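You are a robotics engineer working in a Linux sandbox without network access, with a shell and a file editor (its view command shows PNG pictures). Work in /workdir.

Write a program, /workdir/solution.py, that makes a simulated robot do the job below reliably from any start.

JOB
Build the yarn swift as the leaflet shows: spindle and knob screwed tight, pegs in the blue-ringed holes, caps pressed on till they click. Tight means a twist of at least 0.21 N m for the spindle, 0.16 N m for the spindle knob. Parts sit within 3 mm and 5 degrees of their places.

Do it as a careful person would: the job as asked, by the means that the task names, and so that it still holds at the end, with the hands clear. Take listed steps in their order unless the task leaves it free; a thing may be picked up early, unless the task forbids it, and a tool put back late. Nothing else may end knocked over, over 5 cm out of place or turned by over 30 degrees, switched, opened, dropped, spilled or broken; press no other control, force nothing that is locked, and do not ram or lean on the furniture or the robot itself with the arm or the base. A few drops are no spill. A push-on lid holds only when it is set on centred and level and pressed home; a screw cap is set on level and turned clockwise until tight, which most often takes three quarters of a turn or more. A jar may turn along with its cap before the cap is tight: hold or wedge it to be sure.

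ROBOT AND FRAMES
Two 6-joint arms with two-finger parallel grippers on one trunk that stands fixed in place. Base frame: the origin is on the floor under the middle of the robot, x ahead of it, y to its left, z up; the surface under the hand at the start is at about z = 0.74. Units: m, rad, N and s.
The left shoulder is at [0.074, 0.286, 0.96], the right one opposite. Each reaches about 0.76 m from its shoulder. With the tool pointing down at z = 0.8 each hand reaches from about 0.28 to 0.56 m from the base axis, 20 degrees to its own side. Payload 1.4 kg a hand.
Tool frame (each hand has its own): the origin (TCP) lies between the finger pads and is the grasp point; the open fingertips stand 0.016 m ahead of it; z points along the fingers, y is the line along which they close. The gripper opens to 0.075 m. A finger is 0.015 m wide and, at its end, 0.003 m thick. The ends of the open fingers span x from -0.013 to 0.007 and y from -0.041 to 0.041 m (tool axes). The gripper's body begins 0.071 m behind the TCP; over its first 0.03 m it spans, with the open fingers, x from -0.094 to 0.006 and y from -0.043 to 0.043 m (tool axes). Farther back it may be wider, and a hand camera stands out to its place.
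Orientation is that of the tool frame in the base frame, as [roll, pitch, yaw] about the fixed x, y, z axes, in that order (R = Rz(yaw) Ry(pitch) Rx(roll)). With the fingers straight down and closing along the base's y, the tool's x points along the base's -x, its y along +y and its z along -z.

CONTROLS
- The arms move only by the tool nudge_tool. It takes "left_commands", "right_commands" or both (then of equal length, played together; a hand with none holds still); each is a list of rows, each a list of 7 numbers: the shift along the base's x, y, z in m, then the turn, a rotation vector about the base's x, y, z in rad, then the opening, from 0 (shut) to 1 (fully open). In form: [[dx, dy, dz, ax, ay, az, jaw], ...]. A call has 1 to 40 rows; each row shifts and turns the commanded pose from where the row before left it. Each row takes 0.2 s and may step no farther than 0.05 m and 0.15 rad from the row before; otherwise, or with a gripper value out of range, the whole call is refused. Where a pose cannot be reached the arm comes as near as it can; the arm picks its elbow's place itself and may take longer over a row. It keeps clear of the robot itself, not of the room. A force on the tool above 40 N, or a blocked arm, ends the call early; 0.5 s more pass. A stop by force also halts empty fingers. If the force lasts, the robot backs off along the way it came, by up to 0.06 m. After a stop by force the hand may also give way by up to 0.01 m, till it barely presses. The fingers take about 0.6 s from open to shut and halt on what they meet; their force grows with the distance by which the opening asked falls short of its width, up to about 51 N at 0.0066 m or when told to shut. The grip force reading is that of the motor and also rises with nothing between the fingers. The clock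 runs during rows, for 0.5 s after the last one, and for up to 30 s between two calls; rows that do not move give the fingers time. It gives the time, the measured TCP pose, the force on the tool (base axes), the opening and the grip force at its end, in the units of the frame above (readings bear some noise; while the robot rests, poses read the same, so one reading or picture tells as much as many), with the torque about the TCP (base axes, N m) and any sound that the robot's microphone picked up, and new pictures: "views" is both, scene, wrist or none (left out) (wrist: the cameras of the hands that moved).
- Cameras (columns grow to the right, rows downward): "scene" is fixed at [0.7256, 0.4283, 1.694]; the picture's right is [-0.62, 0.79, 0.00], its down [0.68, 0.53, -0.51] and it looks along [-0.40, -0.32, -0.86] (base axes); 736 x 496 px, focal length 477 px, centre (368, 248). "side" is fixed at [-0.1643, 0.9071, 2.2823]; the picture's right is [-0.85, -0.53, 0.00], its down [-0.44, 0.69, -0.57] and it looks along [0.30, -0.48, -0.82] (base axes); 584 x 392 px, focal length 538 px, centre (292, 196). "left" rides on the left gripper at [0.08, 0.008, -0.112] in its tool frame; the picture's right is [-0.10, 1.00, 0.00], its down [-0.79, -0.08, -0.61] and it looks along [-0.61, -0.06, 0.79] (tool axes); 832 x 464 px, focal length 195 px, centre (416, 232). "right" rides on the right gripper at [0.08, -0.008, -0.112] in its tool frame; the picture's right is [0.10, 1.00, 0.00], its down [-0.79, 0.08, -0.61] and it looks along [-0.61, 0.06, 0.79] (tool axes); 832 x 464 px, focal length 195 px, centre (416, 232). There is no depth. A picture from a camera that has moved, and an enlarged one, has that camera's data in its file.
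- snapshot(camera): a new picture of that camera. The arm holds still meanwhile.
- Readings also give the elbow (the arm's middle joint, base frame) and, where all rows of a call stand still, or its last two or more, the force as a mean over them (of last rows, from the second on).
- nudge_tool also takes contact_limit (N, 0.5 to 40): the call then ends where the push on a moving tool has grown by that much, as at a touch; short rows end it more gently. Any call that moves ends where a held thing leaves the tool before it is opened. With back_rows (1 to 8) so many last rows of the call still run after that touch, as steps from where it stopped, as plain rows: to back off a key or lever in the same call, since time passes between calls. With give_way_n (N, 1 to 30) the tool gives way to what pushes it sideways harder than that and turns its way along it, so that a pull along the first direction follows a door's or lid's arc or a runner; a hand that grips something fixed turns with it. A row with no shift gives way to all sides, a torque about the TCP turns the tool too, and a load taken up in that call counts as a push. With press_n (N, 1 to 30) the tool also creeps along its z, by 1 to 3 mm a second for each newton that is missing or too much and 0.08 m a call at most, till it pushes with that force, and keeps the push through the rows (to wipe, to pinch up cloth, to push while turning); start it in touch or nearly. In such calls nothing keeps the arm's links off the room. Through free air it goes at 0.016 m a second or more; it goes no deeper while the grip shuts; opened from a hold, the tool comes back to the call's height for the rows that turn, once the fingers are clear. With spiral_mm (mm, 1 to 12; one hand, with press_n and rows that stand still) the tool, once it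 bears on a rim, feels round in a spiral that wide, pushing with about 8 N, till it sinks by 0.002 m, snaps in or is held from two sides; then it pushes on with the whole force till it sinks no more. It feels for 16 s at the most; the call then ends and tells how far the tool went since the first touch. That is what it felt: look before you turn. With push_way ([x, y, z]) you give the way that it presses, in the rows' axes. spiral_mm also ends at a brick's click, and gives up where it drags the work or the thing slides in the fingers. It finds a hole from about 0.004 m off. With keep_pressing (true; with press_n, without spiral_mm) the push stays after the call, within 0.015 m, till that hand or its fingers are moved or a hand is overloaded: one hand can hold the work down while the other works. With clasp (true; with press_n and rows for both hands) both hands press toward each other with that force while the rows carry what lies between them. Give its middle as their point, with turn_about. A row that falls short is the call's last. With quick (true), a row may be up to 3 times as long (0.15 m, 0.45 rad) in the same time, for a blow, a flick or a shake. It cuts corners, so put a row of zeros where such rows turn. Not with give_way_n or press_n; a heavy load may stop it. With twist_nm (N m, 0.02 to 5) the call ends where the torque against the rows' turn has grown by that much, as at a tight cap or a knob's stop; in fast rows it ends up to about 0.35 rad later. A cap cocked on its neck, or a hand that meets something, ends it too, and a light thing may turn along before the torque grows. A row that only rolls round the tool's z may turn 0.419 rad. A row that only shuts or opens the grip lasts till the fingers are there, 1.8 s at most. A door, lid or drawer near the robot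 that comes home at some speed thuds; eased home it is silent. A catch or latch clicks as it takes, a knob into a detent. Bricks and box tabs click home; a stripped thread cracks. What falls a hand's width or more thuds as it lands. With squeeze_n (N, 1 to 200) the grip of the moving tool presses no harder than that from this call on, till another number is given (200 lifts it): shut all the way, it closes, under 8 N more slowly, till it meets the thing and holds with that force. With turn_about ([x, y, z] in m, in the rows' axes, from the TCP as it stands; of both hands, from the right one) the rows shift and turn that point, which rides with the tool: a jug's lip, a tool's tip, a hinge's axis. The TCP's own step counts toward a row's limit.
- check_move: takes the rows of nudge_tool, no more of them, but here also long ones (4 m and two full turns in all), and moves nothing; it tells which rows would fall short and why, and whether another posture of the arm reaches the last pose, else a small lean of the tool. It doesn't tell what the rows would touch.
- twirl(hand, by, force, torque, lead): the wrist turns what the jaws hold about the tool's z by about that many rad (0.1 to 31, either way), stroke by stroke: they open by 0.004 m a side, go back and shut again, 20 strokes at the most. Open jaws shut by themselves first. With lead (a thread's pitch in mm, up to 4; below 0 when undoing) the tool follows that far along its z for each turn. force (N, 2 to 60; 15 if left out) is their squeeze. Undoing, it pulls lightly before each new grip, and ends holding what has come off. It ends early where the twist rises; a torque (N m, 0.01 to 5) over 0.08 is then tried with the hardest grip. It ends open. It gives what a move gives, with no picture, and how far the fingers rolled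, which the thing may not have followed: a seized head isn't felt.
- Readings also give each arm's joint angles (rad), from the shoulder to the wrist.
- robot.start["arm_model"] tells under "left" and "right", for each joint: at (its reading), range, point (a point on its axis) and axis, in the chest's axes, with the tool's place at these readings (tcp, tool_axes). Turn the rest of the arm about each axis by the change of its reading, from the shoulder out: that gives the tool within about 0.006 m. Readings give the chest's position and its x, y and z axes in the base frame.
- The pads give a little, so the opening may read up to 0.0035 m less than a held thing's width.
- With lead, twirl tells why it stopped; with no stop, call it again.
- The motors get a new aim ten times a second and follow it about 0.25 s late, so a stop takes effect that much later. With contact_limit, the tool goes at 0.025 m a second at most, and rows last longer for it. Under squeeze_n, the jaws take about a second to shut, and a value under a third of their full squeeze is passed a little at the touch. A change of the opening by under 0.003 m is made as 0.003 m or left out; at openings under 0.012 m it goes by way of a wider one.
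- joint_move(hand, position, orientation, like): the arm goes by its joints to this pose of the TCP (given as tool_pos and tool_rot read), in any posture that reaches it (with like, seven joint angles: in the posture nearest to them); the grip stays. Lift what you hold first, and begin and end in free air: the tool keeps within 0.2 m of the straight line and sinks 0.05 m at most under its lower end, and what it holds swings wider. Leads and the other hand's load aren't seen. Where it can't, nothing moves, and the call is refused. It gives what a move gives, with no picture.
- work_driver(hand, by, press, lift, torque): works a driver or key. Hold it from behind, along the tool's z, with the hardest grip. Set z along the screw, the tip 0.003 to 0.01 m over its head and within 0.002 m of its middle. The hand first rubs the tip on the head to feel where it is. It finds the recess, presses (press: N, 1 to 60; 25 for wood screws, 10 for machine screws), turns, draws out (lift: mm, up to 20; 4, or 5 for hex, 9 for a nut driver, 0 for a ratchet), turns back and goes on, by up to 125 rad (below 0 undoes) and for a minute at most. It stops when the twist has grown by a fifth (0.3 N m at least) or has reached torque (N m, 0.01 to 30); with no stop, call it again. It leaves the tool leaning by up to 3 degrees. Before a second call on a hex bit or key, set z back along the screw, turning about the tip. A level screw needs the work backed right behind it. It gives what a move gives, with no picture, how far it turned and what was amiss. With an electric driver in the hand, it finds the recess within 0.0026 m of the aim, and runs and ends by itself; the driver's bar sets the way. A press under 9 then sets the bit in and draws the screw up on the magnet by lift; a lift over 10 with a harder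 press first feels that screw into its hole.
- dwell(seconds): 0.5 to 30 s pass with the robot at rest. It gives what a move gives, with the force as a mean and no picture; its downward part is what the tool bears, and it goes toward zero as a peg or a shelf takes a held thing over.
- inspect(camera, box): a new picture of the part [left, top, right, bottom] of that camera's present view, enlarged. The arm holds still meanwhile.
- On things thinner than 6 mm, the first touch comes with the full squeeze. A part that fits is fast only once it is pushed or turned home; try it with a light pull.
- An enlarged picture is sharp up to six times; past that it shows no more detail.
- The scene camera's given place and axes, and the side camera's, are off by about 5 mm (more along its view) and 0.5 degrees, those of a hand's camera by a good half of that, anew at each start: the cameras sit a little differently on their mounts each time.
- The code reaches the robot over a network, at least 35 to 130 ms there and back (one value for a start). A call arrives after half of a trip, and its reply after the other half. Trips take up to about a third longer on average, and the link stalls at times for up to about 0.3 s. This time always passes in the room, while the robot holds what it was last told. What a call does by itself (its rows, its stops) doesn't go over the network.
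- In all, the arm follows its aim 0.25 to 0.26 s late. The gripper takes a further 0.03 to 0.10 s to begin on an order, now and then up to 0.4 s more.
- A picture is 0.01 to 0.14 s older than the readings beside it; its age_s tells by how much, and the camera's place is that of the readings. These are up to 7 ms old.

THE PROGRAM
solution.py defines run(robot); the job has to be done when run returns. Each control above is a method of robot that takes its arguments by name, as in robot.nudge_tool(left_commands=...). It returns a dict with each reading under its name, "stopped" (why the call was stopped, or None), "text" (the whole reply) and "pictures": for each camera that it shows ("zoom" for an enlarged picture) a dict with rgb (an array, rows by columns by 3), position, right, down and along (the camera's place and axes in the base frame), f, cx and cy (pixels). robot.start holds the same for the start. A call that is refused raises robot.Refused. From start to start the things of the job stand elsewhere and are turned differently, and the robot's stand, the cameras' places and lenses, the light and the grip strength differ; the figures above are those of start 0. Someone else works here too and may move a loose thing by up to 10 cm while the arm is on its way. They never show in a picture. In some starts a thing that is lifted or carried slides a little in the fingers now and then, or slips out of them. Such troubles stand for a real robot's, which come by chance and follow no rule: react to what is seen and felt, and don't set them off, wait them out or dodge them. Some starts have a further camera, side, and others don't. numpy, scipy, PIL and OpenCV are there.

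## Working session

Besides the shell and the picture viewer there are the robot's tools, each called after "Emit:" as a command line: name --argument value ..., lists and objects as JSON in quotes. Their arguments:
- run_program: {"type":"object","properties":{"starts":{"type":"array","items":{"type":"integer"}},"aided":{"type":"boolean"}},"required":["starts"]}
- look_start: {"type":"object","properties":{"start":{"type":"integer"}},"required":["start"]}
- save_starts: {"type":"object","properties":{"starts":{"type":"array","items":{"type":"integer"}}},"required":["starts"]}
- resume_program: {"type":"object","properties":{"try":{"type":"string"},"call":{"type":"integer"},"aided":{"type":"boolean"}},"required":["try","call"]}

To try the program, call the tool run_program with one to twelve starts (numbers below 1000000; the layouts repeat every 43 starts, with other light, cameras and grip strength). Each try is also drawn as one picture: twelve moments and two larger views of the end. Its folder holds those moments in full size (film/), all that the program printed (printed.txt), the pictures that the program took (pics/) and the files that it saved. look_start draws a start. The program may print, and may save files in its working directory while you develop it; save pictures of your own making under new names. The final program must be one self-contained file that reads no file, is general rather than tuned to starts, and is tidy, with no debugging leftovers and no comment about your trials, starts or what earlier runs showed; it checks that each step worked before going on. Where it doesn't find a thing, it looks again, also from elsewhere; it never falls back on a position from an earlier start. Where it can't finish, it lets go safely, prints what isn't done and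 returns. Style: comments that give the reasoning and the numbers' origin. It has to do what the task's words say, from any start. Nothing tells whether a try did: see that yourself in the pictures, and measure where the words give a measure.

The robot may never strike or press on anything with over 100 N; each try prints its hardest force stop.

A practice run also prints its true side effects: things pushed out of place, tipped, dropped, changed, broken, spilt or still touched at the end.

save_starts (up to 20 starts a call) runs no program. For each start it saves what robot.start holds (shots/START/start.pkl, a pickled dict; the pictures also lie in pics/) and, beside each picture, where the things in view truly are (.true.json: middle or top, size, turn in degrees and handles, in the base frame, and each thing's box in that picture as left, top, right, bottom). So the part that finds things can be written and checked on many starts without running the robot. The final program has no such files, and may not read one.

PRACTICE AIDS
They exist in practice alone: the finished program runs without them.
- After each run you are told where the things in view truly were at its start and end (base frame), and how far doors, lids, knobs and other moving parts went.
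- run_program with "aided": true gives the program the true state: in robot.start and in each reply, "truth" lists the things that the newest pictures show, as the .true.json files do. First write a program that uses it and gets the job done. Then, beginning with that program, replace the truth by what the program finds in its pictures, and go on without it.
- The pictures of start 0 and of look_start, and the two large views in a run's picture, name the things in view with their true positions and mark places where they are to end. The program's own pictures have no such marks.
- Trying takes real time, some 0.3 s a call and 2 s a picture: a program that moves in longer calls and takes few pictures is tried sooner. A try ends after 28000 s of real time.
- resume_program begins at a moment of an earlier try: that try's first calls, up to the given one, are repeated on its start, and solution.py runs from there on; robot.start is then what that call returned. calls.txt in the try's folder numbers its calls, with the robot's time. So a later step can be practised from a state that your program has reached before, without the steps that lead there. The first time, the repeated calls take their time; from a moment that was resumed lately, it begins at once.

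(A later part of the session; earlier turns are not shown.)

```bash
cd /workdir; sed -n '/== step13_0/,/== step13_1/p' runs/039_start23/printed.txt | cut -c1-300
```

```text
== step13_0 call 842 t 1267 cpu 249
plan cap 5.1 stops 0 [('r', 17, 15, 1.7), ('r', 17, 15, 0.4)]
examine cap 0.92 (0.5 1.2 -0.2 | 0.2 -0.1 -0.0) tilt 0
[124] examine cap 0.93 (-0.0 -0.2 -0.1 | 0.0 0.0 60.3) tilt 0
[125] at grip (-0.3 0.8 0.1 | 0.0 0.0 0.0) width 28.8
[126] cap 0.82/190 in hand (-0.3 -0.4 0.1 | 0.9 0.1 0.0) plan cap 0.4 stops 0 [('r', 0, 16, 0.4)]
== hover854 call 854 t 1287 cpu 253
cap 0.88/186 <l 0.83 (-0.2 -1.2 0.9)> [127] in hand (-0.1 0.2 -1.7 | -0.3 -0.2 -0.3) miss (1.6 -0.1 11.3 | -0.1 0.4 0.0)
cap 0.90/184 <l 0.78 (-0.1 -0.7 0.6)> [128] in hand (-0.2 0.0 0.7 | -1.5 -0.2 -0.3) miss (1.8 2.3 1.5 | 0.1 0.2 0.0)
cap 0.96/185 <l 0.77 (-0.1 -0.5 0.4)> [129] in hand (-0.2 -0.1 0.2 | 1.9 0.1 0.1) miss (0.4 0.1 0.0 | -1.9 1.0 0.0)
cap 0.94/185 <l 0.77 (-0.1 -0.4 0.4)> [130] in hand (-0.2 0.1 0.1 | -0.6 -0.1 -0.1) miss (0.2 -0.8 0.9 | 0.5 -0.3 -0.0)
9:(-0.2 -0.4 6.4) 6:(0.6 0.3 6.1) 3:(0.2 0.4 3.4) 2:(-0.9 -0.8 1.2) cap 0.90/186 <l 0.67 (-0.2 -0.5 0.4)> [131] in hand (-0.2 -0.1 -0.3 | 1.0 -0.0 -0.1) LEFT [-0.46 -0.43  6.9 ]
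cap 0.90/183 <l 0.74 (-0.1 -0.3 0.4)> [132] in hand (-0.2 0.1 0.1 | -0.9 -0.1 -0.1) miss (-1.0 0.1 1.5 | -0.8 0.3 0.0)
9:(0.6 -1.1 9.0) 6:(0.9 -0.2 6.6) 3:(0.3 -0.2 3.2) 2:(-0.5 0.3 1.6) cap 0.91/185 <l 0.65 (-0.0 -0.3 0.1)> [133] in hand (-0.2 -0.1 0.3 | 0.7 -0.1 -0.1) LEFT [-0.39 -0.83  6.57]
[134] cap 0.90/186 pale arm 0.17/163 dark arm 0.20/182 peg 0.32/110 peg 0.43/31 [135] cap 0.93/186 pale arm 0.66/157 dark arm 0.54/192 peg 0.66/109 <l 0.31 [136] in hand (-0.2 -0.0 0.4 | -0.2 -0.1 -0.1) miss (-7.5 -4.7 1.3 | -0.8 0.5 0.0)
[137] cap 0.87/184 pale arm 0.07/155 dark arm 0.07/164 peg 0.00/93 peg 0.07/26 cap 0.96/184 <l 0.41 [138] in hand (-0.1 0.0 0.0 | -0.6 -0.1 -0.1) miss (28.1 36.0 -6.7 | 2.4 -2.9 -0.1)
== step13_1 call 898 t 1324 cpu 276
== step13_0 call 916 t 1369 cpu 318
[147] cap 0.91/183 in hand (0.0 0.5 -0.2 | -2.3 -0.1 -0.0) plan cap 0.3 stops 0 [('r', 0, 18, 0.3)]
== hover920 call 920 t 1393 cpu 319
[148] cap 0.73/183 pale arm 0.18/283 dark arm 0.16/275 peg 0.29/101 peg 0.26/60 peg 0.50/31 cap 0.73/183 <l 0.76 (-2.1 -0.9 2.6)> [149] in hand (-0.0 0.8 -2.1 | 0.1 0.2 0.2) miss (17.0 -4.4 11.9 | 4.6 0.1 0.0)
cap 0.79/185 <l 0.75 (-0.7 -0.5 1.0)> [150] in hand (-0.2 -0.3 0.0 | 0.3 0.1 0.0) miss (0.3 0.6 1.6 | -0.4 -0.2 -0.0)
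9:(-2.4 -1.2 6.1) 6:(-1.2 -0.7 4.2) 3:(-2.2 -0.8 1.0) 2:(-2.6 -1.1 -0.7) cap 0.78/184 <l 0.73 (-0.2 -0.3 0.9)> [151] in hand (-0.3 0.2 0.6 | -1.1 0.0 -0.0) LEFT [ 0.12  0.31 -0.4 ]
press 17 (-1.2 -0.5 -0.2 | -0.3 0.6 0.1)    ! nudge_tool 939 None heard: snap
cage 32.8 astir 0 astir 0  <s 0.88 [152] SEATED? cap; peg (-0.1 -0.7 -0.5 | -0.0 -0.4 0.0) cross 48.7
== step14_3 call 956 t 1431 cpu 332
plan cap 4.9 stops 0 [('r', 17, 15, 1.6), ('r', 17, 16, 0.3)]
examine cap 0.95 (0.8 0.6 -0.0 | 0.1 -0.1 -0.0) tilt 0
[153] examine cap 0.94 (0.4 0.0 -0.1 | -0.0 0.0 -0.1) tilt 0
[154] at grip (-0.2 -0.2 -0.0 | 0.0 -0.3 -0.1) width 28.4
[155] cap 0.86/154 in hand (0.0 0.1 0.8 | 0.2 0.0 0.0) plan cap 0.3 stops 0 [('r', 0, 16, 0.3)]
== hover968 call 968 t 1452 cpu 335
cap 0.92/158 <l 0.80 (-0.9 -1.8 1.8)> [156] in hand (0.2 -0.4 -1.7 | 1.8 0.1 0.1) miss (-1.8 -2.8 12.3 | -1.3 0.8 0.0)
cap 0.92/159 <l 0.73 (-0.1 -0.4 0.4)> [157] in hand (-0.0 -0.1 1.9 | -1.4 -0.0 -0.0) miss (1.0 3.3 0.2 | -0.7 0.2 -0.0)
cap 0.95/158 <l 0.69 (-0.4 -1.2 1.2)> [158] in hand (0.1 0.3 -1.5 | 1.3 0.2 0.2) miss (-2.0 -2.3 -0.1 | -1.2 0.5 0.0)
cap 0.94/158 <l 0.71 (-0.2 -0.6 0.6)> [159] in hand (0.0 -0.2 1.3 | -0.8 0.0 0.1) miss (0.3 0.7 0.0 | 0.4 -0.4 -0.0)
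9:(-0.2 -1.1 7.9) 6:(0.3 0.0 6.7) 3:(0.2 0.8 4.4) 2:(-1.1 -1.2 1.9) cap 0.95/158 <l 0.76 (-0.1 -0.4 0.4)> [160] in hand (0.1 -0.1 0.1 | 1.1 0.2 0.3) LEFT [-0.1  -0.22  2.89]
cap 0.93/157 <l 0.69 (-0.3 -1.0 0.9)> [161] in hand (0.1 0.2 -1.1 | 0.4 0.1 0.2) LEFT [-0.94  0.34  4.83]
[162] cap 0.89/159 dark arm 0.67/289 peg 0.25/43 peg 0.61/128 cap 0.89/159 dark arm 0.67/291 peg 0.61/127 <l 0.46 (-0.1 -0.3 0.2)> [163] in hand (-0.0 -0.4 1.4 | -0.4 -0.0 -0.1) miss (-1.5 4.8 -0.1 | 0.3 0.8 0.0)
[164] cap 0.90/159 peg 0.48/47 peg 0.66/115 cap 0.89/159 <l 0.36 [165] in hand (-0.0 0.1 0.1 | -0.5 0.1 0.1) miss (4.8 -2.8 0.6 | 2.4 2.6 0.1)
[166] cap 0.94/158 pale arm 0.67/323 dark arm 0.60/275 peg 0.22/113 [167] cap 0.94/157 pale arm 0.67/323 dark arm 0.58/274 peg 0.15/115 <l 0.71 (-0.1 0.1 -0.1)> [168] in hand (0.1 0.2 -0.2 | -1.4 0.1 0.2) LOST peg
== step14_4 call 1009 t 1487 cpu 358
seek peg
[169] dark arm 0.64/368 peg 0.19/112 peg 0.56/111 <s 0.69 [170] peg 0.89
== step13_1 call 1017 t 1497 cpu 369
```

```bash
cd /workdir; sed -n '/== step13_0/,/== step14_4/p' runs/039_start24/printed.txt | cut -c1-260
```

```text
== step13_0 call 769 t 1144 cpu 250
plan cap 6.3 stops 0 [('r', 17, 15, 2.8), ('r', 17, 15, 0.5)]
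examine cap 0.95 (0.6 -1.9 -0.2 | -0.0 0.1 0.0) tilt 0
[105] examine cap 0.88 (0.9 -0.3 0.8 | -0.0 -0.0 -0.1) tilt 0
[106] at grip (1.4 -0.3 1.4 | 0.0 -0.3 -0.1) width 28.9
[107] cap 0.90/176 in hand (-0.4 -0.8 0.5 | 0.0 -0.0 -0.0) plan cap 0.5 stops 0 [('r', 0, 15, 0.5)]
== hover782 call 782 t 1166 cpu 252
cap 0.79/173 <l 0.69 (-1.0 -1.3 1.7)> [108] in hand (-0.4 -0.0 -0.6 | 0.8 -0.0 -0.0) miss (-0.9 -1.5 15.3 | -1.1 0.4 -0.0)
cap 0.79/173 <l 0.61 (-0.4 -0.6 0.8)> [109] in hand (-0.5 -0.1 0.5 | -0.5 -0.1 -0.1) miss (0.1 0.7 -1.9 | -0.6 0.1 -0.0)
9:(-0.9 0.1 7.8) 6:(0.2 0.1 5.7) 3:(0.9 0.9 4.5) 2:(-0.3 -1.0 0.0) [110] cap 0.80/172 dark arm 0.59/176 peg 0.18/42 cap 0.79/171 <l 0.49 (-0.2 -0.7 1.0)> [111] in hand (-0.5 -0.0 -0.2 | 0.3 -0.1 -0.2) LEFT [-0.22 -0.7   7.01]
cap 0.78/176 <l 0.66 (-0.4 -1.3 1.5)> [112] in hand (-0.4 -0.0 -0.6 | 0.1 0.0 0.0) miss (-0.8 -2.0 1.0 | -0.5 0.2 -0.0)
cap 0.81/179 <l 0.61 (-0.2 -0.5 0.8)> [113] in hand (-0.5 -0.0 1.1 | -2.3 -0.3 -0.3) miss (0.2 2.2 -0.0 | 1.5 -1.1 -0.0)
cap 0.78/174 <l 0.53 (-0.3 -0.5 0.6)> [114] in hand (-0.4 -0.2 0.4 | 0.8 0.0 -0.0) miss (-0.9 0.7 -0.4 | -0.7 0.2 -0.0)
9:(-0.6 -0.3 8.8) 6:(0.1 -0.4 6.7) 3:(0.1 -0.1 3.7) 2:(0.1 -0.5 1.9) cap 0.75/174 <l 0.51 (-0.2 -1.3 1.2)> [115] in hand (-0.4 -0.0 -0.8 | 1.7 0.1 0.1) LEFT [-0.57 -0.37  6.92]
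cap 0.82/173 <l 0.60 (-0.4 -1.3 1.6)> [116] in hand (-0.4 0.2 -1.0 | -0.2 -0.1 -0.2) miss (0.6 -0.3 5.3 | -0.6 0.5 -0.0)
cap 0.78/177 <l 0.63 (-0.3 -1.0 1.1)> [117] in hand (-0.5 -0.1 0.1 | -0.6 -0.1 -0.2) miss (1.0 -0.5 -1.4 | -0.2 0.1 -0.0)
9:(-0.5 0.3 8.1) 6:(-1.2 -0.9 2.7) 3:(-1.1 -0.8 2.1) 2:(-0.4 -0.6 -0.2) cap 0.75/176 <l 0.59 (-0.5 -1.5 1.7)> [118] in hand (-0.4 -0.1 -0.5 | 1.7 0.0 -0.1) LEFT [0.57 0.26 0.23]
press 17 (-0.5 0.1 0.8 | 0.4 -0.0 0.1)    ! nudge_tool 837 None heard: snap
cage 32.7 astir 0 astir 118 astir 0  <l 0.53 [119] SEATED? cap; peg (0.1 -0.3 0.0 | 0.2 -0.4 0.0) cross 179.3
== step14_0 call 858 t 1228 cpu 275
plan cap 5.1 stops 0 [('r', 20, 15, 1.3), ('r', 20, 30, 0.9)]
examine cap 0.90 (1.4 -0.3 0.2 | 27.3 48.1 -132.7) tilt 26
[120] plan cap 4.9 stops 0 [('r', 20, 8, 1.1), ('r', 20, 30, 0.9)]
examine cap 0.86 (-1.1 -0.4 -0.7 | -1.1 0.0 -0.3) tilt 25
[121] examine cap 0.96 (1.6 -1.1 0.2 | -1.8 -2.0 -1.1) tilt 26
[122]    ! nudge_tool 868 None right hand out of reach, approached as far as the arm can: row 2 (row 2: the arm would meet the robot's body; short by 0.007 m and 0.017 rad)
AMISS (0.5 0.0 6.7 | 0.8 0.4 0.4)
   ! nudge_tool 869 None right hand out of reach, approached as far as the arm can: row 1 (row 1: the arm would meet the robot's body; short by 0.004 m and 0.017 rad)
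AMISS (0.1 0.4 6.6 | 0.8 0.5 0.4)
at grip (-0.0 0.3 6.5 | 0.8 0.5 0.5) width 43.7
plan cap 5.3 stops 0 [('r', 21, 21, 1.2), ('r', 21, 45, 1.1)]
examine cap 0.88 (-0.8 0.7 0.0 | 4.2 2.8 2.5) tilt 27
[123] examine cap 0.74 (0.5 0.0 0.4 | -1.8 -0.2 -0.7) tilt 26
[124] at grip (-1.3 -0.5 0.7 | 0.2 0.3 -0.2) width 28.7
[125] cap 0.92/164 in hand (-0.4 -1.9 3.8 | 4.8 0.5 0.3) plan cap 1.0 stops 0 [('r', 0, 40, 1.0)]
== hover884 call 884 t 1260 cpu 279
cap 0.83/190 <l 0.82 (-0.4 -0.4 3.0)> [126] in hand (-0.4 -0.1 -3.0 | 2.4 0.3 0.1) miss (-1.3 -2.8 14.4 | 1.2 0.9 -0.0)
cap 0.78/140 <l 0.76 (-0.1 -0.3 1.9)> [127] in hand (-0.5 0.2 0.2 | -1.5 -0.1 -0.1) miss (-0.0 0.3 -0.4 | -1.8 0.5 0.0)
9:(0.2 -0.7 8.6) 6:(0.1 -0.1 6.3) 3:(-0.8 0.2 2.4) 2:(-1.1 -1.0 0.6) [128] cap 0.69/192 peg 0.66/35 [129] cap 0.69/192 peg 0.69/35 <l 0.54 (-0.0 -0.7 0.8)> [130] in hand (-0.5 0.4 0.7 | -2.3 -0.2 -0.1) LEFT [0.95 0.23 3.62]
cap 0.82/192 <l 0.75 (-0.2 0.1 1.6)> [131] in hand (-0.3 -0.7 -0.5 | 3.4 0.3 0.2) miss (-0.3 -1.0 2.1 | 0.9 0.5 0.0)
9:(-1.2 0.2 7.9) 6:(-0.2 -0.3 6.6) 3:(0.4 0.1 3.4) 2:(-1.1 -0.5 -0.5) cap 0.75/140 <l 0.54 (-0.2 -0.1 0.1)> [132] in hand (-0.5 0.1 1.2 | -1.1 -0.1 -0.1) LEFT [1.44 3.03 2.57]
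[133] cap 0.68/192 [134] cap 0.67/192 <l 0.45 [135] in hand (-0.3 -0.0 0.4 | 0.1 -0.0 0.0) LEFT [ 3.09 -0.22  1.1 ]
press 17 (-0.4 0.0 0.5 | 0.1 0.1 0.3) press 21 (-0.4 -1.3 0.7 | -0.2 0.3 -0.2) press 24 (-1.6 0.4 0.2 | 0.4 0.4 0.1) press 27 (-0.1 0.6 0.7 | -0.1 -0.2 0.2) == step14_1 call 927 t 1302 cpu 290
[136] cap 0.66/192 [137] cap 0.64/192 in hand (-0.2 -0.0 0.0 | -0.3 -0.1 -0.0) plan cap 1.0 stops 0 [('r', 0, 40, 1.0)]
== hover931 call 931 t 1306 cpu 292
[138] cap 0.69/191 [139] cap 0.70/191 <l 0.81 (-0.3 -0.1 2.7)> [140] in hand (-0.3 -0.2 -2.2 | 1.9 0.3 0.1) miss (-3.1 1.1 12.8 | 1.7 -0.6 -0.0)
cap 0.78/139 peg 0.70/35 <l 0.74 (-0.2 -0.6 2.4)> [141] in hand (-0.6 0.5 0.2 | -2.4 -0.1 -0.1) miss (0.9 0.2 0.9 | -1.9 -0.2 0.0)
9:(-0.0 -0.6 7.1) 6:(-0.2 -0.7 4.7) 3:(0.2 -0.4 1.8) 2:(0.4 -1.2 -0.1) cap 0.73/190 <l 0.48 (0.2 -0.0 0.0)> [142] in hand (-0.4 -0.4 1.6 | 0.9 0.0 0.0) LEFT [1.58 2.49 2.45]
[143] cap 0.66/190 peg 0.59/34 [144] cap 0.66/190 peg 0.61/34 <l 0.46 (-0.0 -0.3 -0.2)> [145] in hand (-0.2 -0.2 0.8 | 0.6 0.1 0.1) LEFT [1.64 1.74 1.  ]
press 17 (-0.5 -0.3 2.4 | 0.2 0.1 -0.0) press 21 (-0.8 1.2 2.6 | 0.7 0.4 -0.1) press 24 (-0.1 1.7 2.7 | 0.9 0.1 0.0) press 27 (1.0 2.3 2.9 | 0.8 -0.4 0.2) == step14_2 call 960 t 1339 cpu 301
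[146] pale foot 0.60/159 dark arm 0.63/321 pale arm 0.60/394 peg 0.70/97 peg 0.21/54 peg 0.21/78 [147] pale foot 0.58/166 <s 0.81 [148]    ! nudge_tool 965 None right hand out of reach, approached as far as the arm can: row 3 (row 3: joint 4 at its end (1 is a
AMISS (1.6 -0.1 -6.3 | 0.4 0.1 0.0)
[149] cap 0.90/176 in hand (-0.3 -0.1 0.4 | 0.1 -0.0 -0.0) plan cap 1.0 stops 0 [('r', 0, 39, 1.0)]
== hover968 call 968 t 1371 cpu 320
[150] cap 0.65/187 cap 0.79/136 <l 0.81 (-0.3 -0.3 2.8)> [151] in hand (-0.3 0.2 -3.3 | 0.3 0.1 0.0) miss (0.3 0.6 15.2 | 0.1 -0.4 -0.0)
[152] cap 0.69/188 [153] cap 0.69/188 <l 0.81 (-0.2 -0.1 1.9)> [154] in hand (-0.4 -0.0 0.1 | -0.2 0.0 -0.0) miss (-1.0 0.6 0.6 | -0.2 0.5 0.0)
9:(0.5 -0.2 7.2) 6:(1.5 0.0 6.7) 3:(0.3 -0.2 2.9) 2:(0.3 -0.4 -0.0) cap 0.78/139 <l 0.51 (-0.1 -0.1 -0.1)> [155] in hand (-0.3 -0.1 2.0 | -0.6 -0.0 -0.0) LEFT [1.78 0.45 2.76]
[156] cap 0.70/138 cap 0.72/137 <l 0.48 (0.2 -0.2 0.5)> [157] in hand (-0.2 0.3 0.1 | -1.3 -0.1 -0.1) LEFT [3.36 1.86 3.06]
[158] cap 0.66/192 [159] cap 0.66/192 <l 0.59 (-0.1 -1.1 3.2)> [160] in hand (-0.2 0.3 -2.8 | 0.5 0.1 0.0) LEFT [2.31 1.23 5.29]
cap 0.72/190 peg 0.70/33 <l 0.88 (-0.2 -0.1 1.5)> [161] in hand (-0.5 -0.6 1.3 | 1.4 0.1 0.1) miss (1.6 0.1 3.5 | 0.6 0.0 -0.0)
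cap 0.77/140 <l 0.79 (-0.3 -0.1 2.0)> [162] in hand (-0.4 0.1 -0.5 | -0.3 0.1 -0.0) miss (0.3 1.8 2.6 | -0.2 -0.7 -0.0)
9:(1.7 -0.1 9.5) 6:(1.5 -0.0 5.4) 3:(1.3 -0.1 3.6) 2:(-0.0 -0.4 -0.4) cap 0.76/140 <l 0.63 (-0.2 -0.2 1.6)> [163] in hand (-0.4 0.1 0.0 | -0.5 0.0 -0.0) LEFT [2.51 0.6  5.28]
[164] cap 0.70/191 [165] cap 0.61/191 <l 0.71 (0.1 -0.5 1.9)> [166] in hand (-0.4 0.1 0.1 | -0.7 -0.0 -0.0) miss (-0.1 -0.2 1.9 | -1.4 0.4 0.0)
9:(-0.1 -1.2 6.5) 6:(-0.1 -1.1 3.5) 3:(0.0 -0.9 1.7) 2:(-0.0 -0.6 0.0) [167] cap 0.65/189 peg 0.69/35 [168] cap 0.66/190 <l 0.43 [169] in hand (-0.2 -0.3 1.7 | 0.7 0.1 0.0) LEFT [ 4.89 -0.38  1.11]
press 17 (0.6 0.5 1.9 | 0.2 0.1 -0.2) press 21 (-0.4 2.0 1.9 | 0.9 0.4 -0.1) press 24 (-0.4 1.2 2.0 | 0.6 -0.2 -0.2) press 27 (0.7 1.8 1.8 | 0.8 -0.2 0.1) == step14_3 call 1030 t 1436 cpu 347
[170] cap 0.70/138 [171] cap 0.69/138 in hand (-0.2 -0.0 -0.0 | -0.2 -0.0 0.0) plan cap 1.0 stops 0 [('r', 0, 40, 1.0)]
== hover1034 call 1034 t 1441 cpu 349
[172] cap 0.60/191 dark arm 0.16/234 pale arm 0.16/276 peg 0.23/34 peg 0.20/30 peg 0.19/32 [173] cap 0.69/192 peg 0.65/33 peg 0.24/59 <l 0.79 (-0.0 -0.8 3.3)> [174] in hand (-0.3 0.7 -3.2 | -0.9 -0.1 -0.0) LOST peg
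== step14_4 call 1037 t 1441 cpu 353
```

```bash
cd /workdir; sed -n '/== step11_0/,/== step14_5/p' runs/039_start26/printed.txt | cut -c1-260
```

```text
== step11_0 call 739 t 1107 cpu 208
plan cap 6.2 stops 0 [('r', 14, 45, 2.2), ('r', 14, 45, 1.0)]
examine cap 0.48 (0.7 -0.0 0.3 | -0.0 -0.0 -0.0) tilt 0
[101] examine cap 0.51 (-1.0 -0.3 0.0 | -0.0 0.0 -0.0) tilt 0
[102] at grip (-0.3 0.6 -0.6 | -0.1 0.1 0.0) width 29.0
[103] cap 0.80/169 in hand (0.0 -1.0 3.0 | 3.2 0.2 0.1) plan cap 1.0 stops 0 [('r', 0, 48, 1.0)]
AMISS (-0.0 0.4 6.0 | 0.3 -0.4 -0.1)
== hover752 call 752 t 1127 cpu 212
cap 0.90/157 <l 0.78 (-2.8 -3.2 1.2)> [104] in hand (-0.5 0.7 -2.4 | -1.7 -0.2 -0.5) miss (-3.1 -2.2 17.9 | 0.6 -1.6 0.0)
cap 0.79/179 <l 0.86 (-0.5 -0.5 0.3)> [105] in hand (-0.9 -0.0 -0.1 | -0.7 -0.1 -0.4) miss (-1.1 -0.6 -0.5 | 0.4 -0.2 0.0)
9:(-0.8 -0.5 6.4) 6:(-1.5 -1.4 1.3) 3:(-1.2 -1.2 1.5) 2:(-2.5 -2.9 -4.1) cap 0.77/174 <l 0.50 (-0.4 -1.0 0.5)> [106] in hand (-0.9 0.0 -0.7 | 0.4 -0.0 -0.4) LEFT [-1.15 -1.22 -0.35]
press 17 (2.4 1.0 -1.8 | 0.1 -0.5 -0.0)    ! nudge_tool 771 None heard: snap
cage 32.7 astir 0 astir 0  <l 0.73 [107] SEATED? cap; peg (-0.4 0.3 -0.3 | 0.3 0.2 0.0) cross 1.6
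== step12_0 call 788 t 1160 cpu 220
plan cap 5.7 stops 0 [('r', 17, 15, 1.9), ('r', 17, 15, 0.7)]
examine cap 0.69 (0.8 0.2 0.5 | 0.0 -0.0 -0.1) tilt 0
[108] examine cap 0.63 (0.3 0.3 0.1 | 0.0 -0.0 -0.1) tilt 0
[109] at grip (-0.9 -0.6 -0.7 | 0.1 0.2 -0.0) width 29.0
[110] cap 0.75/163 in hand (0.5 -0.4 0.0 | 0.1 0.0 0.0) plan cap 0.7 stops 0 [('r', 0, 15, 0.7)]
== hover801 call 801 t 1181 cpu 225
cap 0.80/161 <l 0.73 (-1.1 -2.2 3.2)> [111] in hand (0.5 0.2 -1.8 | 1.2 0.1 0.1) miss (-0.8 -2.5 11.0 | -1.2 1.2 -0.0)
cap 0.84/164 peg 0.66/33 <l 0.69 (-0.9 -2.6 3.2)> [112] in hand (0.2 0.1 -0.7 | -0.3 -0.1 -0.2) miss (0.6 -1.2 -1.9 | -0.3 0.3 -0.0)
9:(0.2 -0.7 7.3) 6:(0.6 -0.9 4.7) 3:(-0.0 -0.5 2.7) 2:(-1.3 -1.2 -0.3) cap 0.81/165 peg 0.68/32 <l 0.56 (-0.9 -1.9 2.1)> [113] in hand (0.5 -0.3 0.3 | 1.6 -0.0 -0.1) LEFT [ 1.4   0.66 -0.08]
press 17 (-0.1 0.4 0.7 | 0.2 -0.3 0.1)    ! nudge_tool 819 None heard: snap
   ! nudge_tool 825 None heard: thud
cage 32.7 astir 619 cage 32.9 astir 0 astir 0 [114] peg 0.13/25 [115] peg 0.15/25 <l 0.77 [116] SEATED? cap; peg (0.2 -0.3 0.0 | -0.0 -0.0 -0.0) cross -0.3
== step13_0 call 845 t 1218 cpu 235
plan cap 5.2 stops 0 [('r', 17, 15, 1.6), ('r', 17, 15, 0.5)]
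examine cap 0.94 (1.4 1.3 -0.5 | 0.0 0.1 -0.1) tilt 0
[117] examine cap 0.91 (-0.2 -0.4 0.2 | -0.0 -0.0 -0.0) tilt 0
[118] at grip (0.7 -0.0 0.8 | -0.1 -0.3 0.0) width 28.6
[119] cap 0.87/190 in hand (0.3 0.8 0.9 | 0.1 -0.0 -0.0) plan cap 0.5 stops 0 [('r', 0, 16, 0.5)]
== hover858 call 858 t 1238 cpu 237
[120] cap 0.80/182 peg 0.06/27 [121] cap 0.80/182 peg 0.07/28 <s 0.92 (-1.0 -0.4 1.3)> [122] in hand (0.4 -0.1 0.0 | -0.3 -0.1 -0.1) miss (1.9 3.0 8.3 | 0.9 0.3 0.0)
[123] cap 0.77/185 peg 0.05/28 [124] cap 0.75/187 peg 0.05/28 <s 0.93 (-1.0 -0.5 1.1)> [125] in hand (0.4 -0.1 -0.1 | 0.2 0.1 0.1) miss (0.4 -0.4 -2.5 | 0.2 0.1 -0.0)
9:(0.3 -0.8 9.6) 6:(0.0 -0.2 7.1) 3:(-0.2 -0.5 4.7) 2:(-1.8 -1.1 -0.5) [126] cap 0.73/187 peg 0.04/28 peg 0.62/16 [127] cap 0.74/186 peg 0.04/28 peg 0.62/16 <s 0.84 (-0.8 -0.3 1.2)> [128] in hand (0.4 0.1 0.2 | 0.2 0.0 -0.0) LEFT [ 0.09  0.04 -1.25]
press 17 (-0.3 -0.4 -0.8 | -0.3 -0.0 -0.1)    ! nudge_tool 877 None heard: snap
cage 32.5 astir 0 astir 0 [129] peg 0.04/24 peg 0.22/34 [130] peg 0.04/23 peg 0.39/36 <s 0.92 [131] SEATED? cap; peg (-0.1 -0.2 -0.2 | -0.4 0.1 -0.0) cross 1.0
== step14_0 call 894 t 1268 cpu 249
plan cap 4.6 stops 0 [('r', 20, 9, 0.8), ('r', 20, 30, 0.8)]
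examine cap 0.73 (0.6 -0.4 0.8 | 0.0 -0.6 0.0) tilt 25
[132] examine cap 0.71 (-0.7 -0.3 -0.0 | 0.2 0.4 -2.1) tilt 25
[133] at grip (-0.9 0.8 1.0 | 0.2 0.0 -0.1) width 29.0
[134] cap 0.63/137 [135] cap 0.62/137 in hand (0.1 -0.4 2.2 | 0.1 0.0 0.0) plan cap 0.9 stops 0 [('r', 0, 30, 0.9)]
== hover907 call 907 t 1292 cpu 253
[136] cap 0.77/137 dark arm 0.64/279 peg 0.68/25 peg 0.16/37 cap 0.73/139 dark arm 0.70/284 peg 0.68/25 pale arm 0.65/278 <s 0.76 (-0.5 -0.3 1.9)> [137] in hand (0.6 0.2 -1.5 | -0.1 0.2 -0.0) miss (-0.6 -5.2 11.3 | -0.1 0.2 0.0)
[138] cap 0.76/137 dark arm 0.66/281 peg 0.62/24 peg 0.17/39 pale arm 0.69/279 [139] cap 0.77/138 dark arm 0.67/284 peg 0.54/24 pale arm 0.63/279 <s 0.75 (-0.1 -0.1 0.3)> [140] in hand (0.4 -0.2 1.0 | 0.6 0.2 0.0) miss (0.4 0.6 -0.3 | -0.1 -0.6 -0.0)
9:(-0.2 -0.7 7.6) 6:(-0.2 -0.7 5.1) 3:(-0.1 -0.2 2.3) 2:(-2.0 0.5 -1.6) [141] cap 0.84/138 dark arm 0.65/267 peg 0.17/39 pale arm 0.69/278 cap 0.83/138 dark arm 0.69/271 peg 0.57/14 pale arm 0.64/280 <s 0.74 (0.0 -0.2 1.0)> [142] in hand (0.5 -0.1 -0.6 | 0.7 0
press 17 (-1.1 2.7 -0.1 | 0.3 0.2 -0.1)    ! nudge_tool 926 None heard: snap
cage 32.4 astir 0 astir 0 [143] peg 0.08/14 [144] peg 0.08/14 <s 0.91 [145] SEATED? cap; peg (-0.1 -0.0 0.1 | 0.1 -0.2 0.0) cross 0.7
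== step15_0 call 943 t 1322 cpu 264
[146] peg 0.09/63 [147] peg 0.07/62 <l 0.78 [148] LOST peg
== step15_1 call 947 t 1330 cpu 268
seek peg
[149] peg 0.06/60 [150] peg 0.06/61 <l 0.78 [151] peg 0.80
== step14_1 call 953 t 1330 cpu 279
Starting the step anew: no grip brings the peg to its place
== step14_2 call 953 t 1330 cpu 286
 <l 0.81 [152] Starting the step anew: no grip brings the peg to its place
== step14_3 call 956 t 1330 cpu 295
seek peg
peg 0.78
peg 0.79
== step14_4 call 973 t 1404 cpu 318
plan peg 24.5 stops 50 [('r', 39, 50, 9.1), ('r', np.int64(39), 45, 3.8), ('r', 49, 30, 4.3), ('r', 49, 60, 1.3)]
examine peg 0.55 (-1.0 -3.8 1.6 | 2.3 -1.1 1.2) tilt 84
[153] examine peg 0.47 (0.2 0.5 -0.8 | -1.4 0.2 -0.3) tilt 85
[154] at grip (-0.8 -0.4 0.3 | 0.2 0.1 0.0) width 14.5
[155] peg 0.94/181 in hand (-0.3 0.9 0.6 | 1.6 0.7 0.0) plan peg 12.3 stops 50 [('r', 0, 47, 3.7), ('r', 49, 30, 4.3), ('r', 49, 60, 1.3)]
[156] peg 0.79/176 in hand (-0.2 0.0 -0.7 | -0.5 0.5 -0.1) set down (2.5 1.6 3.5 | 0.7 -0.8 -0.2)
plan peg 6.3 stops 50 [('r', 12, 28, 2.0), ('r', 12, 60, 1.3)]
examine peg 0.63 (4.7 5.2 7.3 | 5.1 -5.4 0.3) tilt 81
[157] plan peg 5.0 stops 50 [('r', 48, 21, 0.7), ('r', 48, 60, 1.3)]
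examine peg 0.58 (-3.0 -1.1 -12.2 | 3.3 -2.9 -0.5) tilt 77
[158] examine peg 0.59 (0.1 0.2 -0.0 | 0.3 0.3 -0.0) tilt 77
[159] at grip (-0.1 -0.1 1.3 | -0.0 0.1 0.1) width 14.3
[160] peg 0.90/82 in hand (-0.6 0.3 -1.9 | 3.1 0.3 -0.2) plan peg 1.5 stops 50 [('r', 0, 63, 1.5)]
== hover1010 call 1010 t 1474 cpu 331
peg 0.90/100 <l 0.75 (0.5 2.1 0.2)> [161] in hand (-0.2 -1.1 2.1 | 5.2 0.5 0.4) miss (1.4 -2.2 8.1 | -6.0 1.9 -0.0)
peg 0.99/104 <l 0.73 (0.5 0.5 0.7)> [162] in hand (-0.1 0.0 0.2 | -0.2 0.0 0.2) miss (0.4 1.1 -1.6 | -0.2 0.4 -0.0)
15:(-1.2 -0.6 13.6) 12:(-0.0 0.1 12.2) 9:(0.5 0.2 10.7) 1:(0.7 -1.1 -3.6) 0:(1.2 -1.4 -2.7) peg 0.98/77 <l 0.67 (0.3 2.0 -0.9)> [163] in hand (0.3 -1.0 0.1 | 0.0 -0.1 0.5) LEFT [-0.13 -0.91 -0.59]
   ! nudge_tool 1029 None heard: thud
[164] peg 0.33/77 [165] pale arm 0.67/101 peg 0.33/77 <l 0.57 [166] [167] pale arm 0.64/84 peg 0.24/77 [168] pale arm 0.65/84 peg 0.27/77 <l 0.67 [169] LOST peg
== step14_5 call 1035 t 1493 cpu 343
```

```bash
cd /workdir/runs/039_start23; sed -n '872,900p' calls.txt | cut -c1-200; ls pics | tail -400 | head -5; ls pics | wc -l; tail -60 ../038_start9/solution.py | cut -c1-260
```

```text
872 1301.4 s nudge_tool
873 1302.2 s nudge_tool
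874 1303.5 s nudge_tool
875 1303.6 s snapshot
876 1303.7 s inspect
877 1304.4 s inspect
878 1307.1 s nudge_tool
879 1307.2 s snapshot
880 1307.4 s inspect
881 1308.0 s inspect
882 1310.2 s nudge_tool
883 1311.1 s nudge_tool
884 1311.9 s nudge_tool
885 1312.8 s nudge_tool
886 1313.6 s nudge_tool
887 1314.7 s nudge_tool
888 1314.8 s snapshot
889 1315.0 s inspect
890 1315.5 s inspect
891 1318.0 s nudge_tool
892 1318.2 s snapshot
893 1318.3 s inspect
894 1322.7 s inspect
895 1324.0 s nudge_tool
896 1324.1 s snapshot
897 1324.2 s inspect
898 1328.4 s inspect
899 1330.0 s nudge_tool
900 1330.1 s snapshot
519_right.json
519_right.png
520_zoom.json
520_zoom.png
521_zoom.json
984
    if name=='take': return save_state(b,f'take{b.ncalls}')
    save_state(b,name+(f'_{b.ncalls}' if os.path.exists(name+'.pkl') else '')); print(f'== {name} call {b.robot.n} t {max(a.reply["clock"] for a in b.arms):.0f} cpu {time.process_time():.0f}')
def guarded(b,f):
    try: f(b,b.kit)
    except Exception as e:
        tb=traceback.extract_tb(e.__traceback__); print('CRASH',repr(e),' < '.join(f'{t.name}:{t.lineno}' for t in tb[::-1][:6])); mark(b,'crash')
def truth(r,near):
    out=[]
    T=r['truth']; T=T if isinstance(T,list) else T.get('things',T)
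    for name in ('peg cap','skein peg','pale swift arm'):
        c=[t for t in T if t['name']==name]
        if c:
            t=min(c,key=lambda t:norm(np.array(t['centre'])[:2]-near[:2]))
            out.append(f"{name.split()[-1]} {(np.array(t['centre'])*1000).round().astype(int).tolist()} y{t.get('yaw'):.0f} t{t.get('tilt')}")
    return ' '.join(out)
def blurred(r,side): return cv2.GaussianBlur(np.array(r['pictures'][side]['rgb'],np.float32),(0,0),1.2)
def watch(b,arm,near,n,gap=0.4):
    prev=None; ms=[]
    for i in range(n):
        r=b.robot.snapshot(camera=arm.side); im=blurred(r,arm.side)
        if prev is not None: ms.append(int((np.abs(im-prev).max(2)>25).sum()))
        print(f"    moved {ms[-1] if ms else '-'} {truth(r,near)}"); prev=im
        time.sleep(gap)
    return ms
def snap_on(b,goal):
    arm=b.right; cap=arm.held; arm.sounds,level='',goal.T[2,3]
    assert insert(b,arm,goal)
    seat=pose([*cap.p[:2],level-0.009],cap.T[:3,:3])
    for more in (11,15,18,21):
        arm.line(seat@arm.grasp,0.15,press=6); arm.push(more)
        if 'snap' in arm.sounds: break
def regrip(b,arm,cap,hold):
    look_at_swift(b,arm,cap.parent,0); print()
    arm.jaws(0.045); arm.line(backed_off(cap.T@hold,0.02)); arm.line(cap.T@hold); arm.line(cap.T@hold); arm.jaws(0)
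def release(b,arm,near,gentle):
    for i in range(5):
        if gentle or i: arm.loosen()
        else: arm.jaws(0.033)
        st=b.astir(arm); print('cage width',arm.width,st)
        if not st: break
        watch(b,arm,near,1,0)
        arm.jaws(0); print('    reclosed',arm.width); watch(b,arm,near,1,0)
    arm.jaws(0.04); arm.rise(0.04)
    for i in range(15):
        if not b.astir(arm): break
        time.sleep(2)
    print('risen, waited',i)
def go(b,k):
    goal=undone(b,b.steps)[0].goal; arm=b.right; cap=arm.held; b.robot.limit=10**6
    snap_on(b,goal); near=cap.p.copy()
    ease(arm,goal); print('eased'); watch(b,arm,near,1,0)
    hold=arm.grasp; cap.attach(goal.target); arm.held=None; build_in(cap,goal); release(b,arm,near,True)
    out=unit((cap.p-k.pale_arm.p)*[1,1,0]); side=np.cross(Z,out)
    for name,shift,turn,gentle in [('out4',4*out,0*Z,1),('out7',7*out,0*Z,1),('in7',-7*out,0*Z,1),('out5 down5',5*out-5*Z,0*Z,1),('down9',-9*Z,0*Z,1),('out5 fast',5*out,0*Z,0),('down9 fast',-9*Z,0*Z,0)]:
        regrip(b,arm,cap,hold)
        T=turned(shifted(cap.T,shift*MM),rot(turn*DEG),cap.p)@hold
        arm.line(T,0.15,press=0); print('TRIAL',name,off(arm.hand.T,cap.T@hold)); watch(b,arm,near,1,0)
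        release(b,arm,near,gentle)
def run(robot):
    b=resumed(robot,'035','hover762'); guarded(b,go)
```

```bash
cd /workdir/runs/039_start23; python3 -c "
from PIL import Image
ns=(130,131,132,133,136,138)
out=Image.new('RGB',(1664,348*len(ns)))
for k,n in enumerate(ns):
    i=Image.open(f's{n}_look.jpg'); print(i.size)
    out.paste(i.crop((0,0,832,464)).resize((624,348)),(0,348*k))
    if i.size[0]>1700: out.paste(i.crop((1664,0,2496,464)).resize((624,348)),(624,348*k))
out.crop((0,0,1248,348*len(ns))).save('/tmp/m.png')"
```

```text
(2496, 464)
(2496, 464)
(2496, 464)
(2496, 464)
(1664, 464)
(1664, 464)
```

View /tmp/m.png

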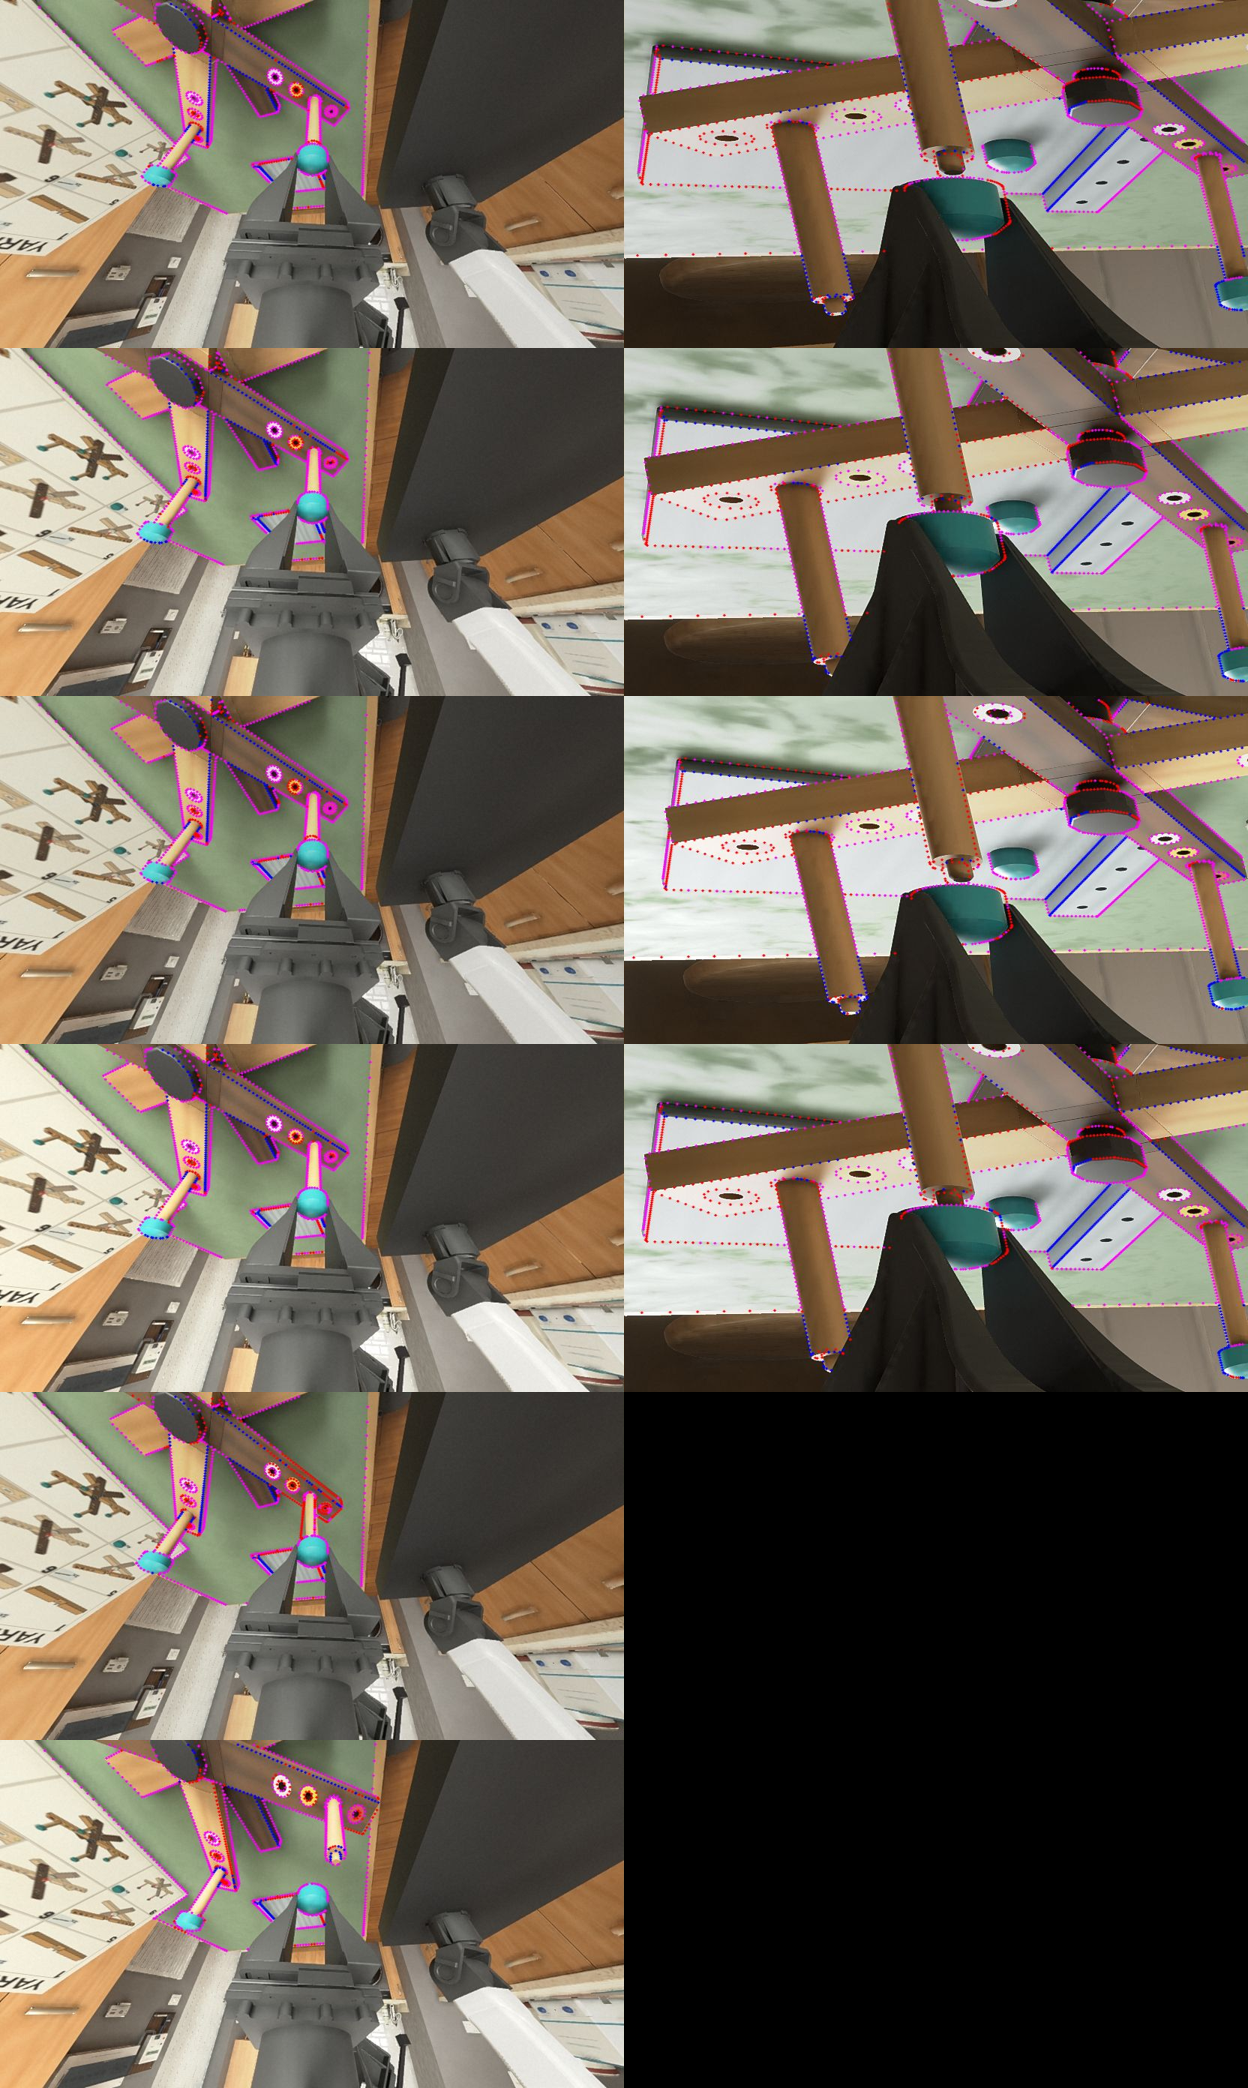

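```bash
cd /workdir; cut -c1-130 runs/036_start9/printed.txt | grep -v "^ *<\|^$" | head -90
```

```text
== hover762 call 762 t 1103 cpu 1
cap 0.97/154 <s 0.82 (-4.6 -5.3 1.9)> [1] in hand (-0.0 1.1 -6.4 | 0.4 0.1 0.0) miss (-3.7 -2.0 12.5 | -0.4 0.7 0.0)
cap 0.93/154 <s 0.86 (-2.0 -3.2 1.2)> [2] in hand (-0.6 -0.0 -0.6 | 0.1 0.0 -0.2) miss (-0.6 0.2 0.1 | -0.1 -0.0 -0.0)
9:(-1.3 0.1 6.8) 6:(-1.1 -0.9 4.9) 3:(-0.8 -0.9 -0.0) 2:(-2.5 -2.6 -2.6) cap 0.87/165 <s 0.76 (-1.4 -1.6 0.8)> [3] in hand (-0.1 -
   ! nudge_tool 779 None heard: snap
pressed
CRASH KeyError('clock') watch:2302 < go:2318 < guarded:2284
== crash call 780 t 1121 cpu 7
```

```bash
cd /workdir; cat > /tmp/t6.py <<'EOF'
import re,glob
for f in sorted(glob.glob('runs/035_*/printed.txt')+glob.glob('runs/039_*/printed.txt')):
    s=open(f).read()
    parts=re.split(r'== step(\d+)_(\d+)',s)
    out=[]
    for i in range(1,len(parts),3):
        k=int(parts[i]); t=parts[i+2]
        if k in(11,12,13,14) and 'plan cap' in t:
            L=re.findall(r'LEFT \[(.*?)\]',t); z=[float(x.split()[2]) for x in L]
            v=re.findall(r'<(\w) 0',t); tilt=re.findall(r"\('r', 0, (\d+)",t)
            out.append(f"{k}:{tilt[-1] if tilt else ''}{max(set(v),key=v.count) if v else ''} "+','.join(f'{a:.0f}' for a in z)+' p'+str(len(re.findall('press ',t))))
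    print(f[5:16],' | '.join(out))
EOF
python3 /tmp/t6.py
```

```text
035_start10 11:45l -0 p1 | 12:29s -0 p1 | 13:17l 7,-0 p1 | 14:14s 1 p4 | 14:15s 1 p1
035_start11 11:45s 0 p1 | 12:46s -0 p1 | 13:14s 7,-0 p1 | 14:15s -1 p1
035_start14 11:45l -0 p1 | 12:15s 1 p1 | 13:15l 7,7,7,7,7,7,7,7,7,7,-1 p1 | 14:16s -0 p1
035_start19 11:46s -1 p1 | 12:47l 1 p1 | 13:15s 0 p1 | 14:15l -0 p1
035_start2/ 11:45s 6,1 p1 | 12:14s -0 p1 | 13:29s -1 p1 | 14:13s 6,-0 p1
035_start4/ 11:  p0 | 11:45s -0 p1 | 12:29s 6,-3 p0 | 12:29s -0 p1 | 13:15s -1 p1 | 14:15s -1 p1
035_start5/ 11:45l 1 p1 | 12:44l 6,1 p1 | 13:15l -1 p1 | 14:14l -1 p1
035_start9/ 11:47s -1 p1 | 12:30s  p0 | 12:31s  p0 | 12:33s 0 p1 | 13:16s -1 p1 | 14:16s 0 p1
039_start20 11:s -1 p1 | 12:29s -0 p1 | 13:30s 6,-0 p1 | 14:15s -0 p1
039_start21 11:44s 0 p1 | 12:44l 7,6,6,0 p1 | 13:31s -1 p1 | 14:14s 0 p1
039_start22 11:44s 1 p1 | 12:  p0 | 12:60s -1 p1 | 13:46l -0 p1 | 14:15s -0 p1
039_start23 11:41l 0 p1 | 12:15s -0 p1 | 13:16l 7,7 p0 | 13:16l  p0 | 13:15l  p0 | 13:18l -0 p1 | 14:16l 3,5 p0
039_start24 11:43l 1 p1 | 12:15l -0 p2 | 13:15l 7,7,0 p1 | 14:40l 4,3,1 p4 | 14:40l 2,1 p4 | 14:39l 3,3,5,5,1 p4 | 14:40l  p0 | 14:39l 6,-0 p4
039_start25 
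039_start26 11:48l -0 p1 | 12:15l -0 p1 | 13:16s -1 p1 | 14:30s 0 p1
039_start27 11:46l 0 p1 | 12:31l 6,-0 p1 | 13:16l 0 p1 | 14:15l 0 p1
```

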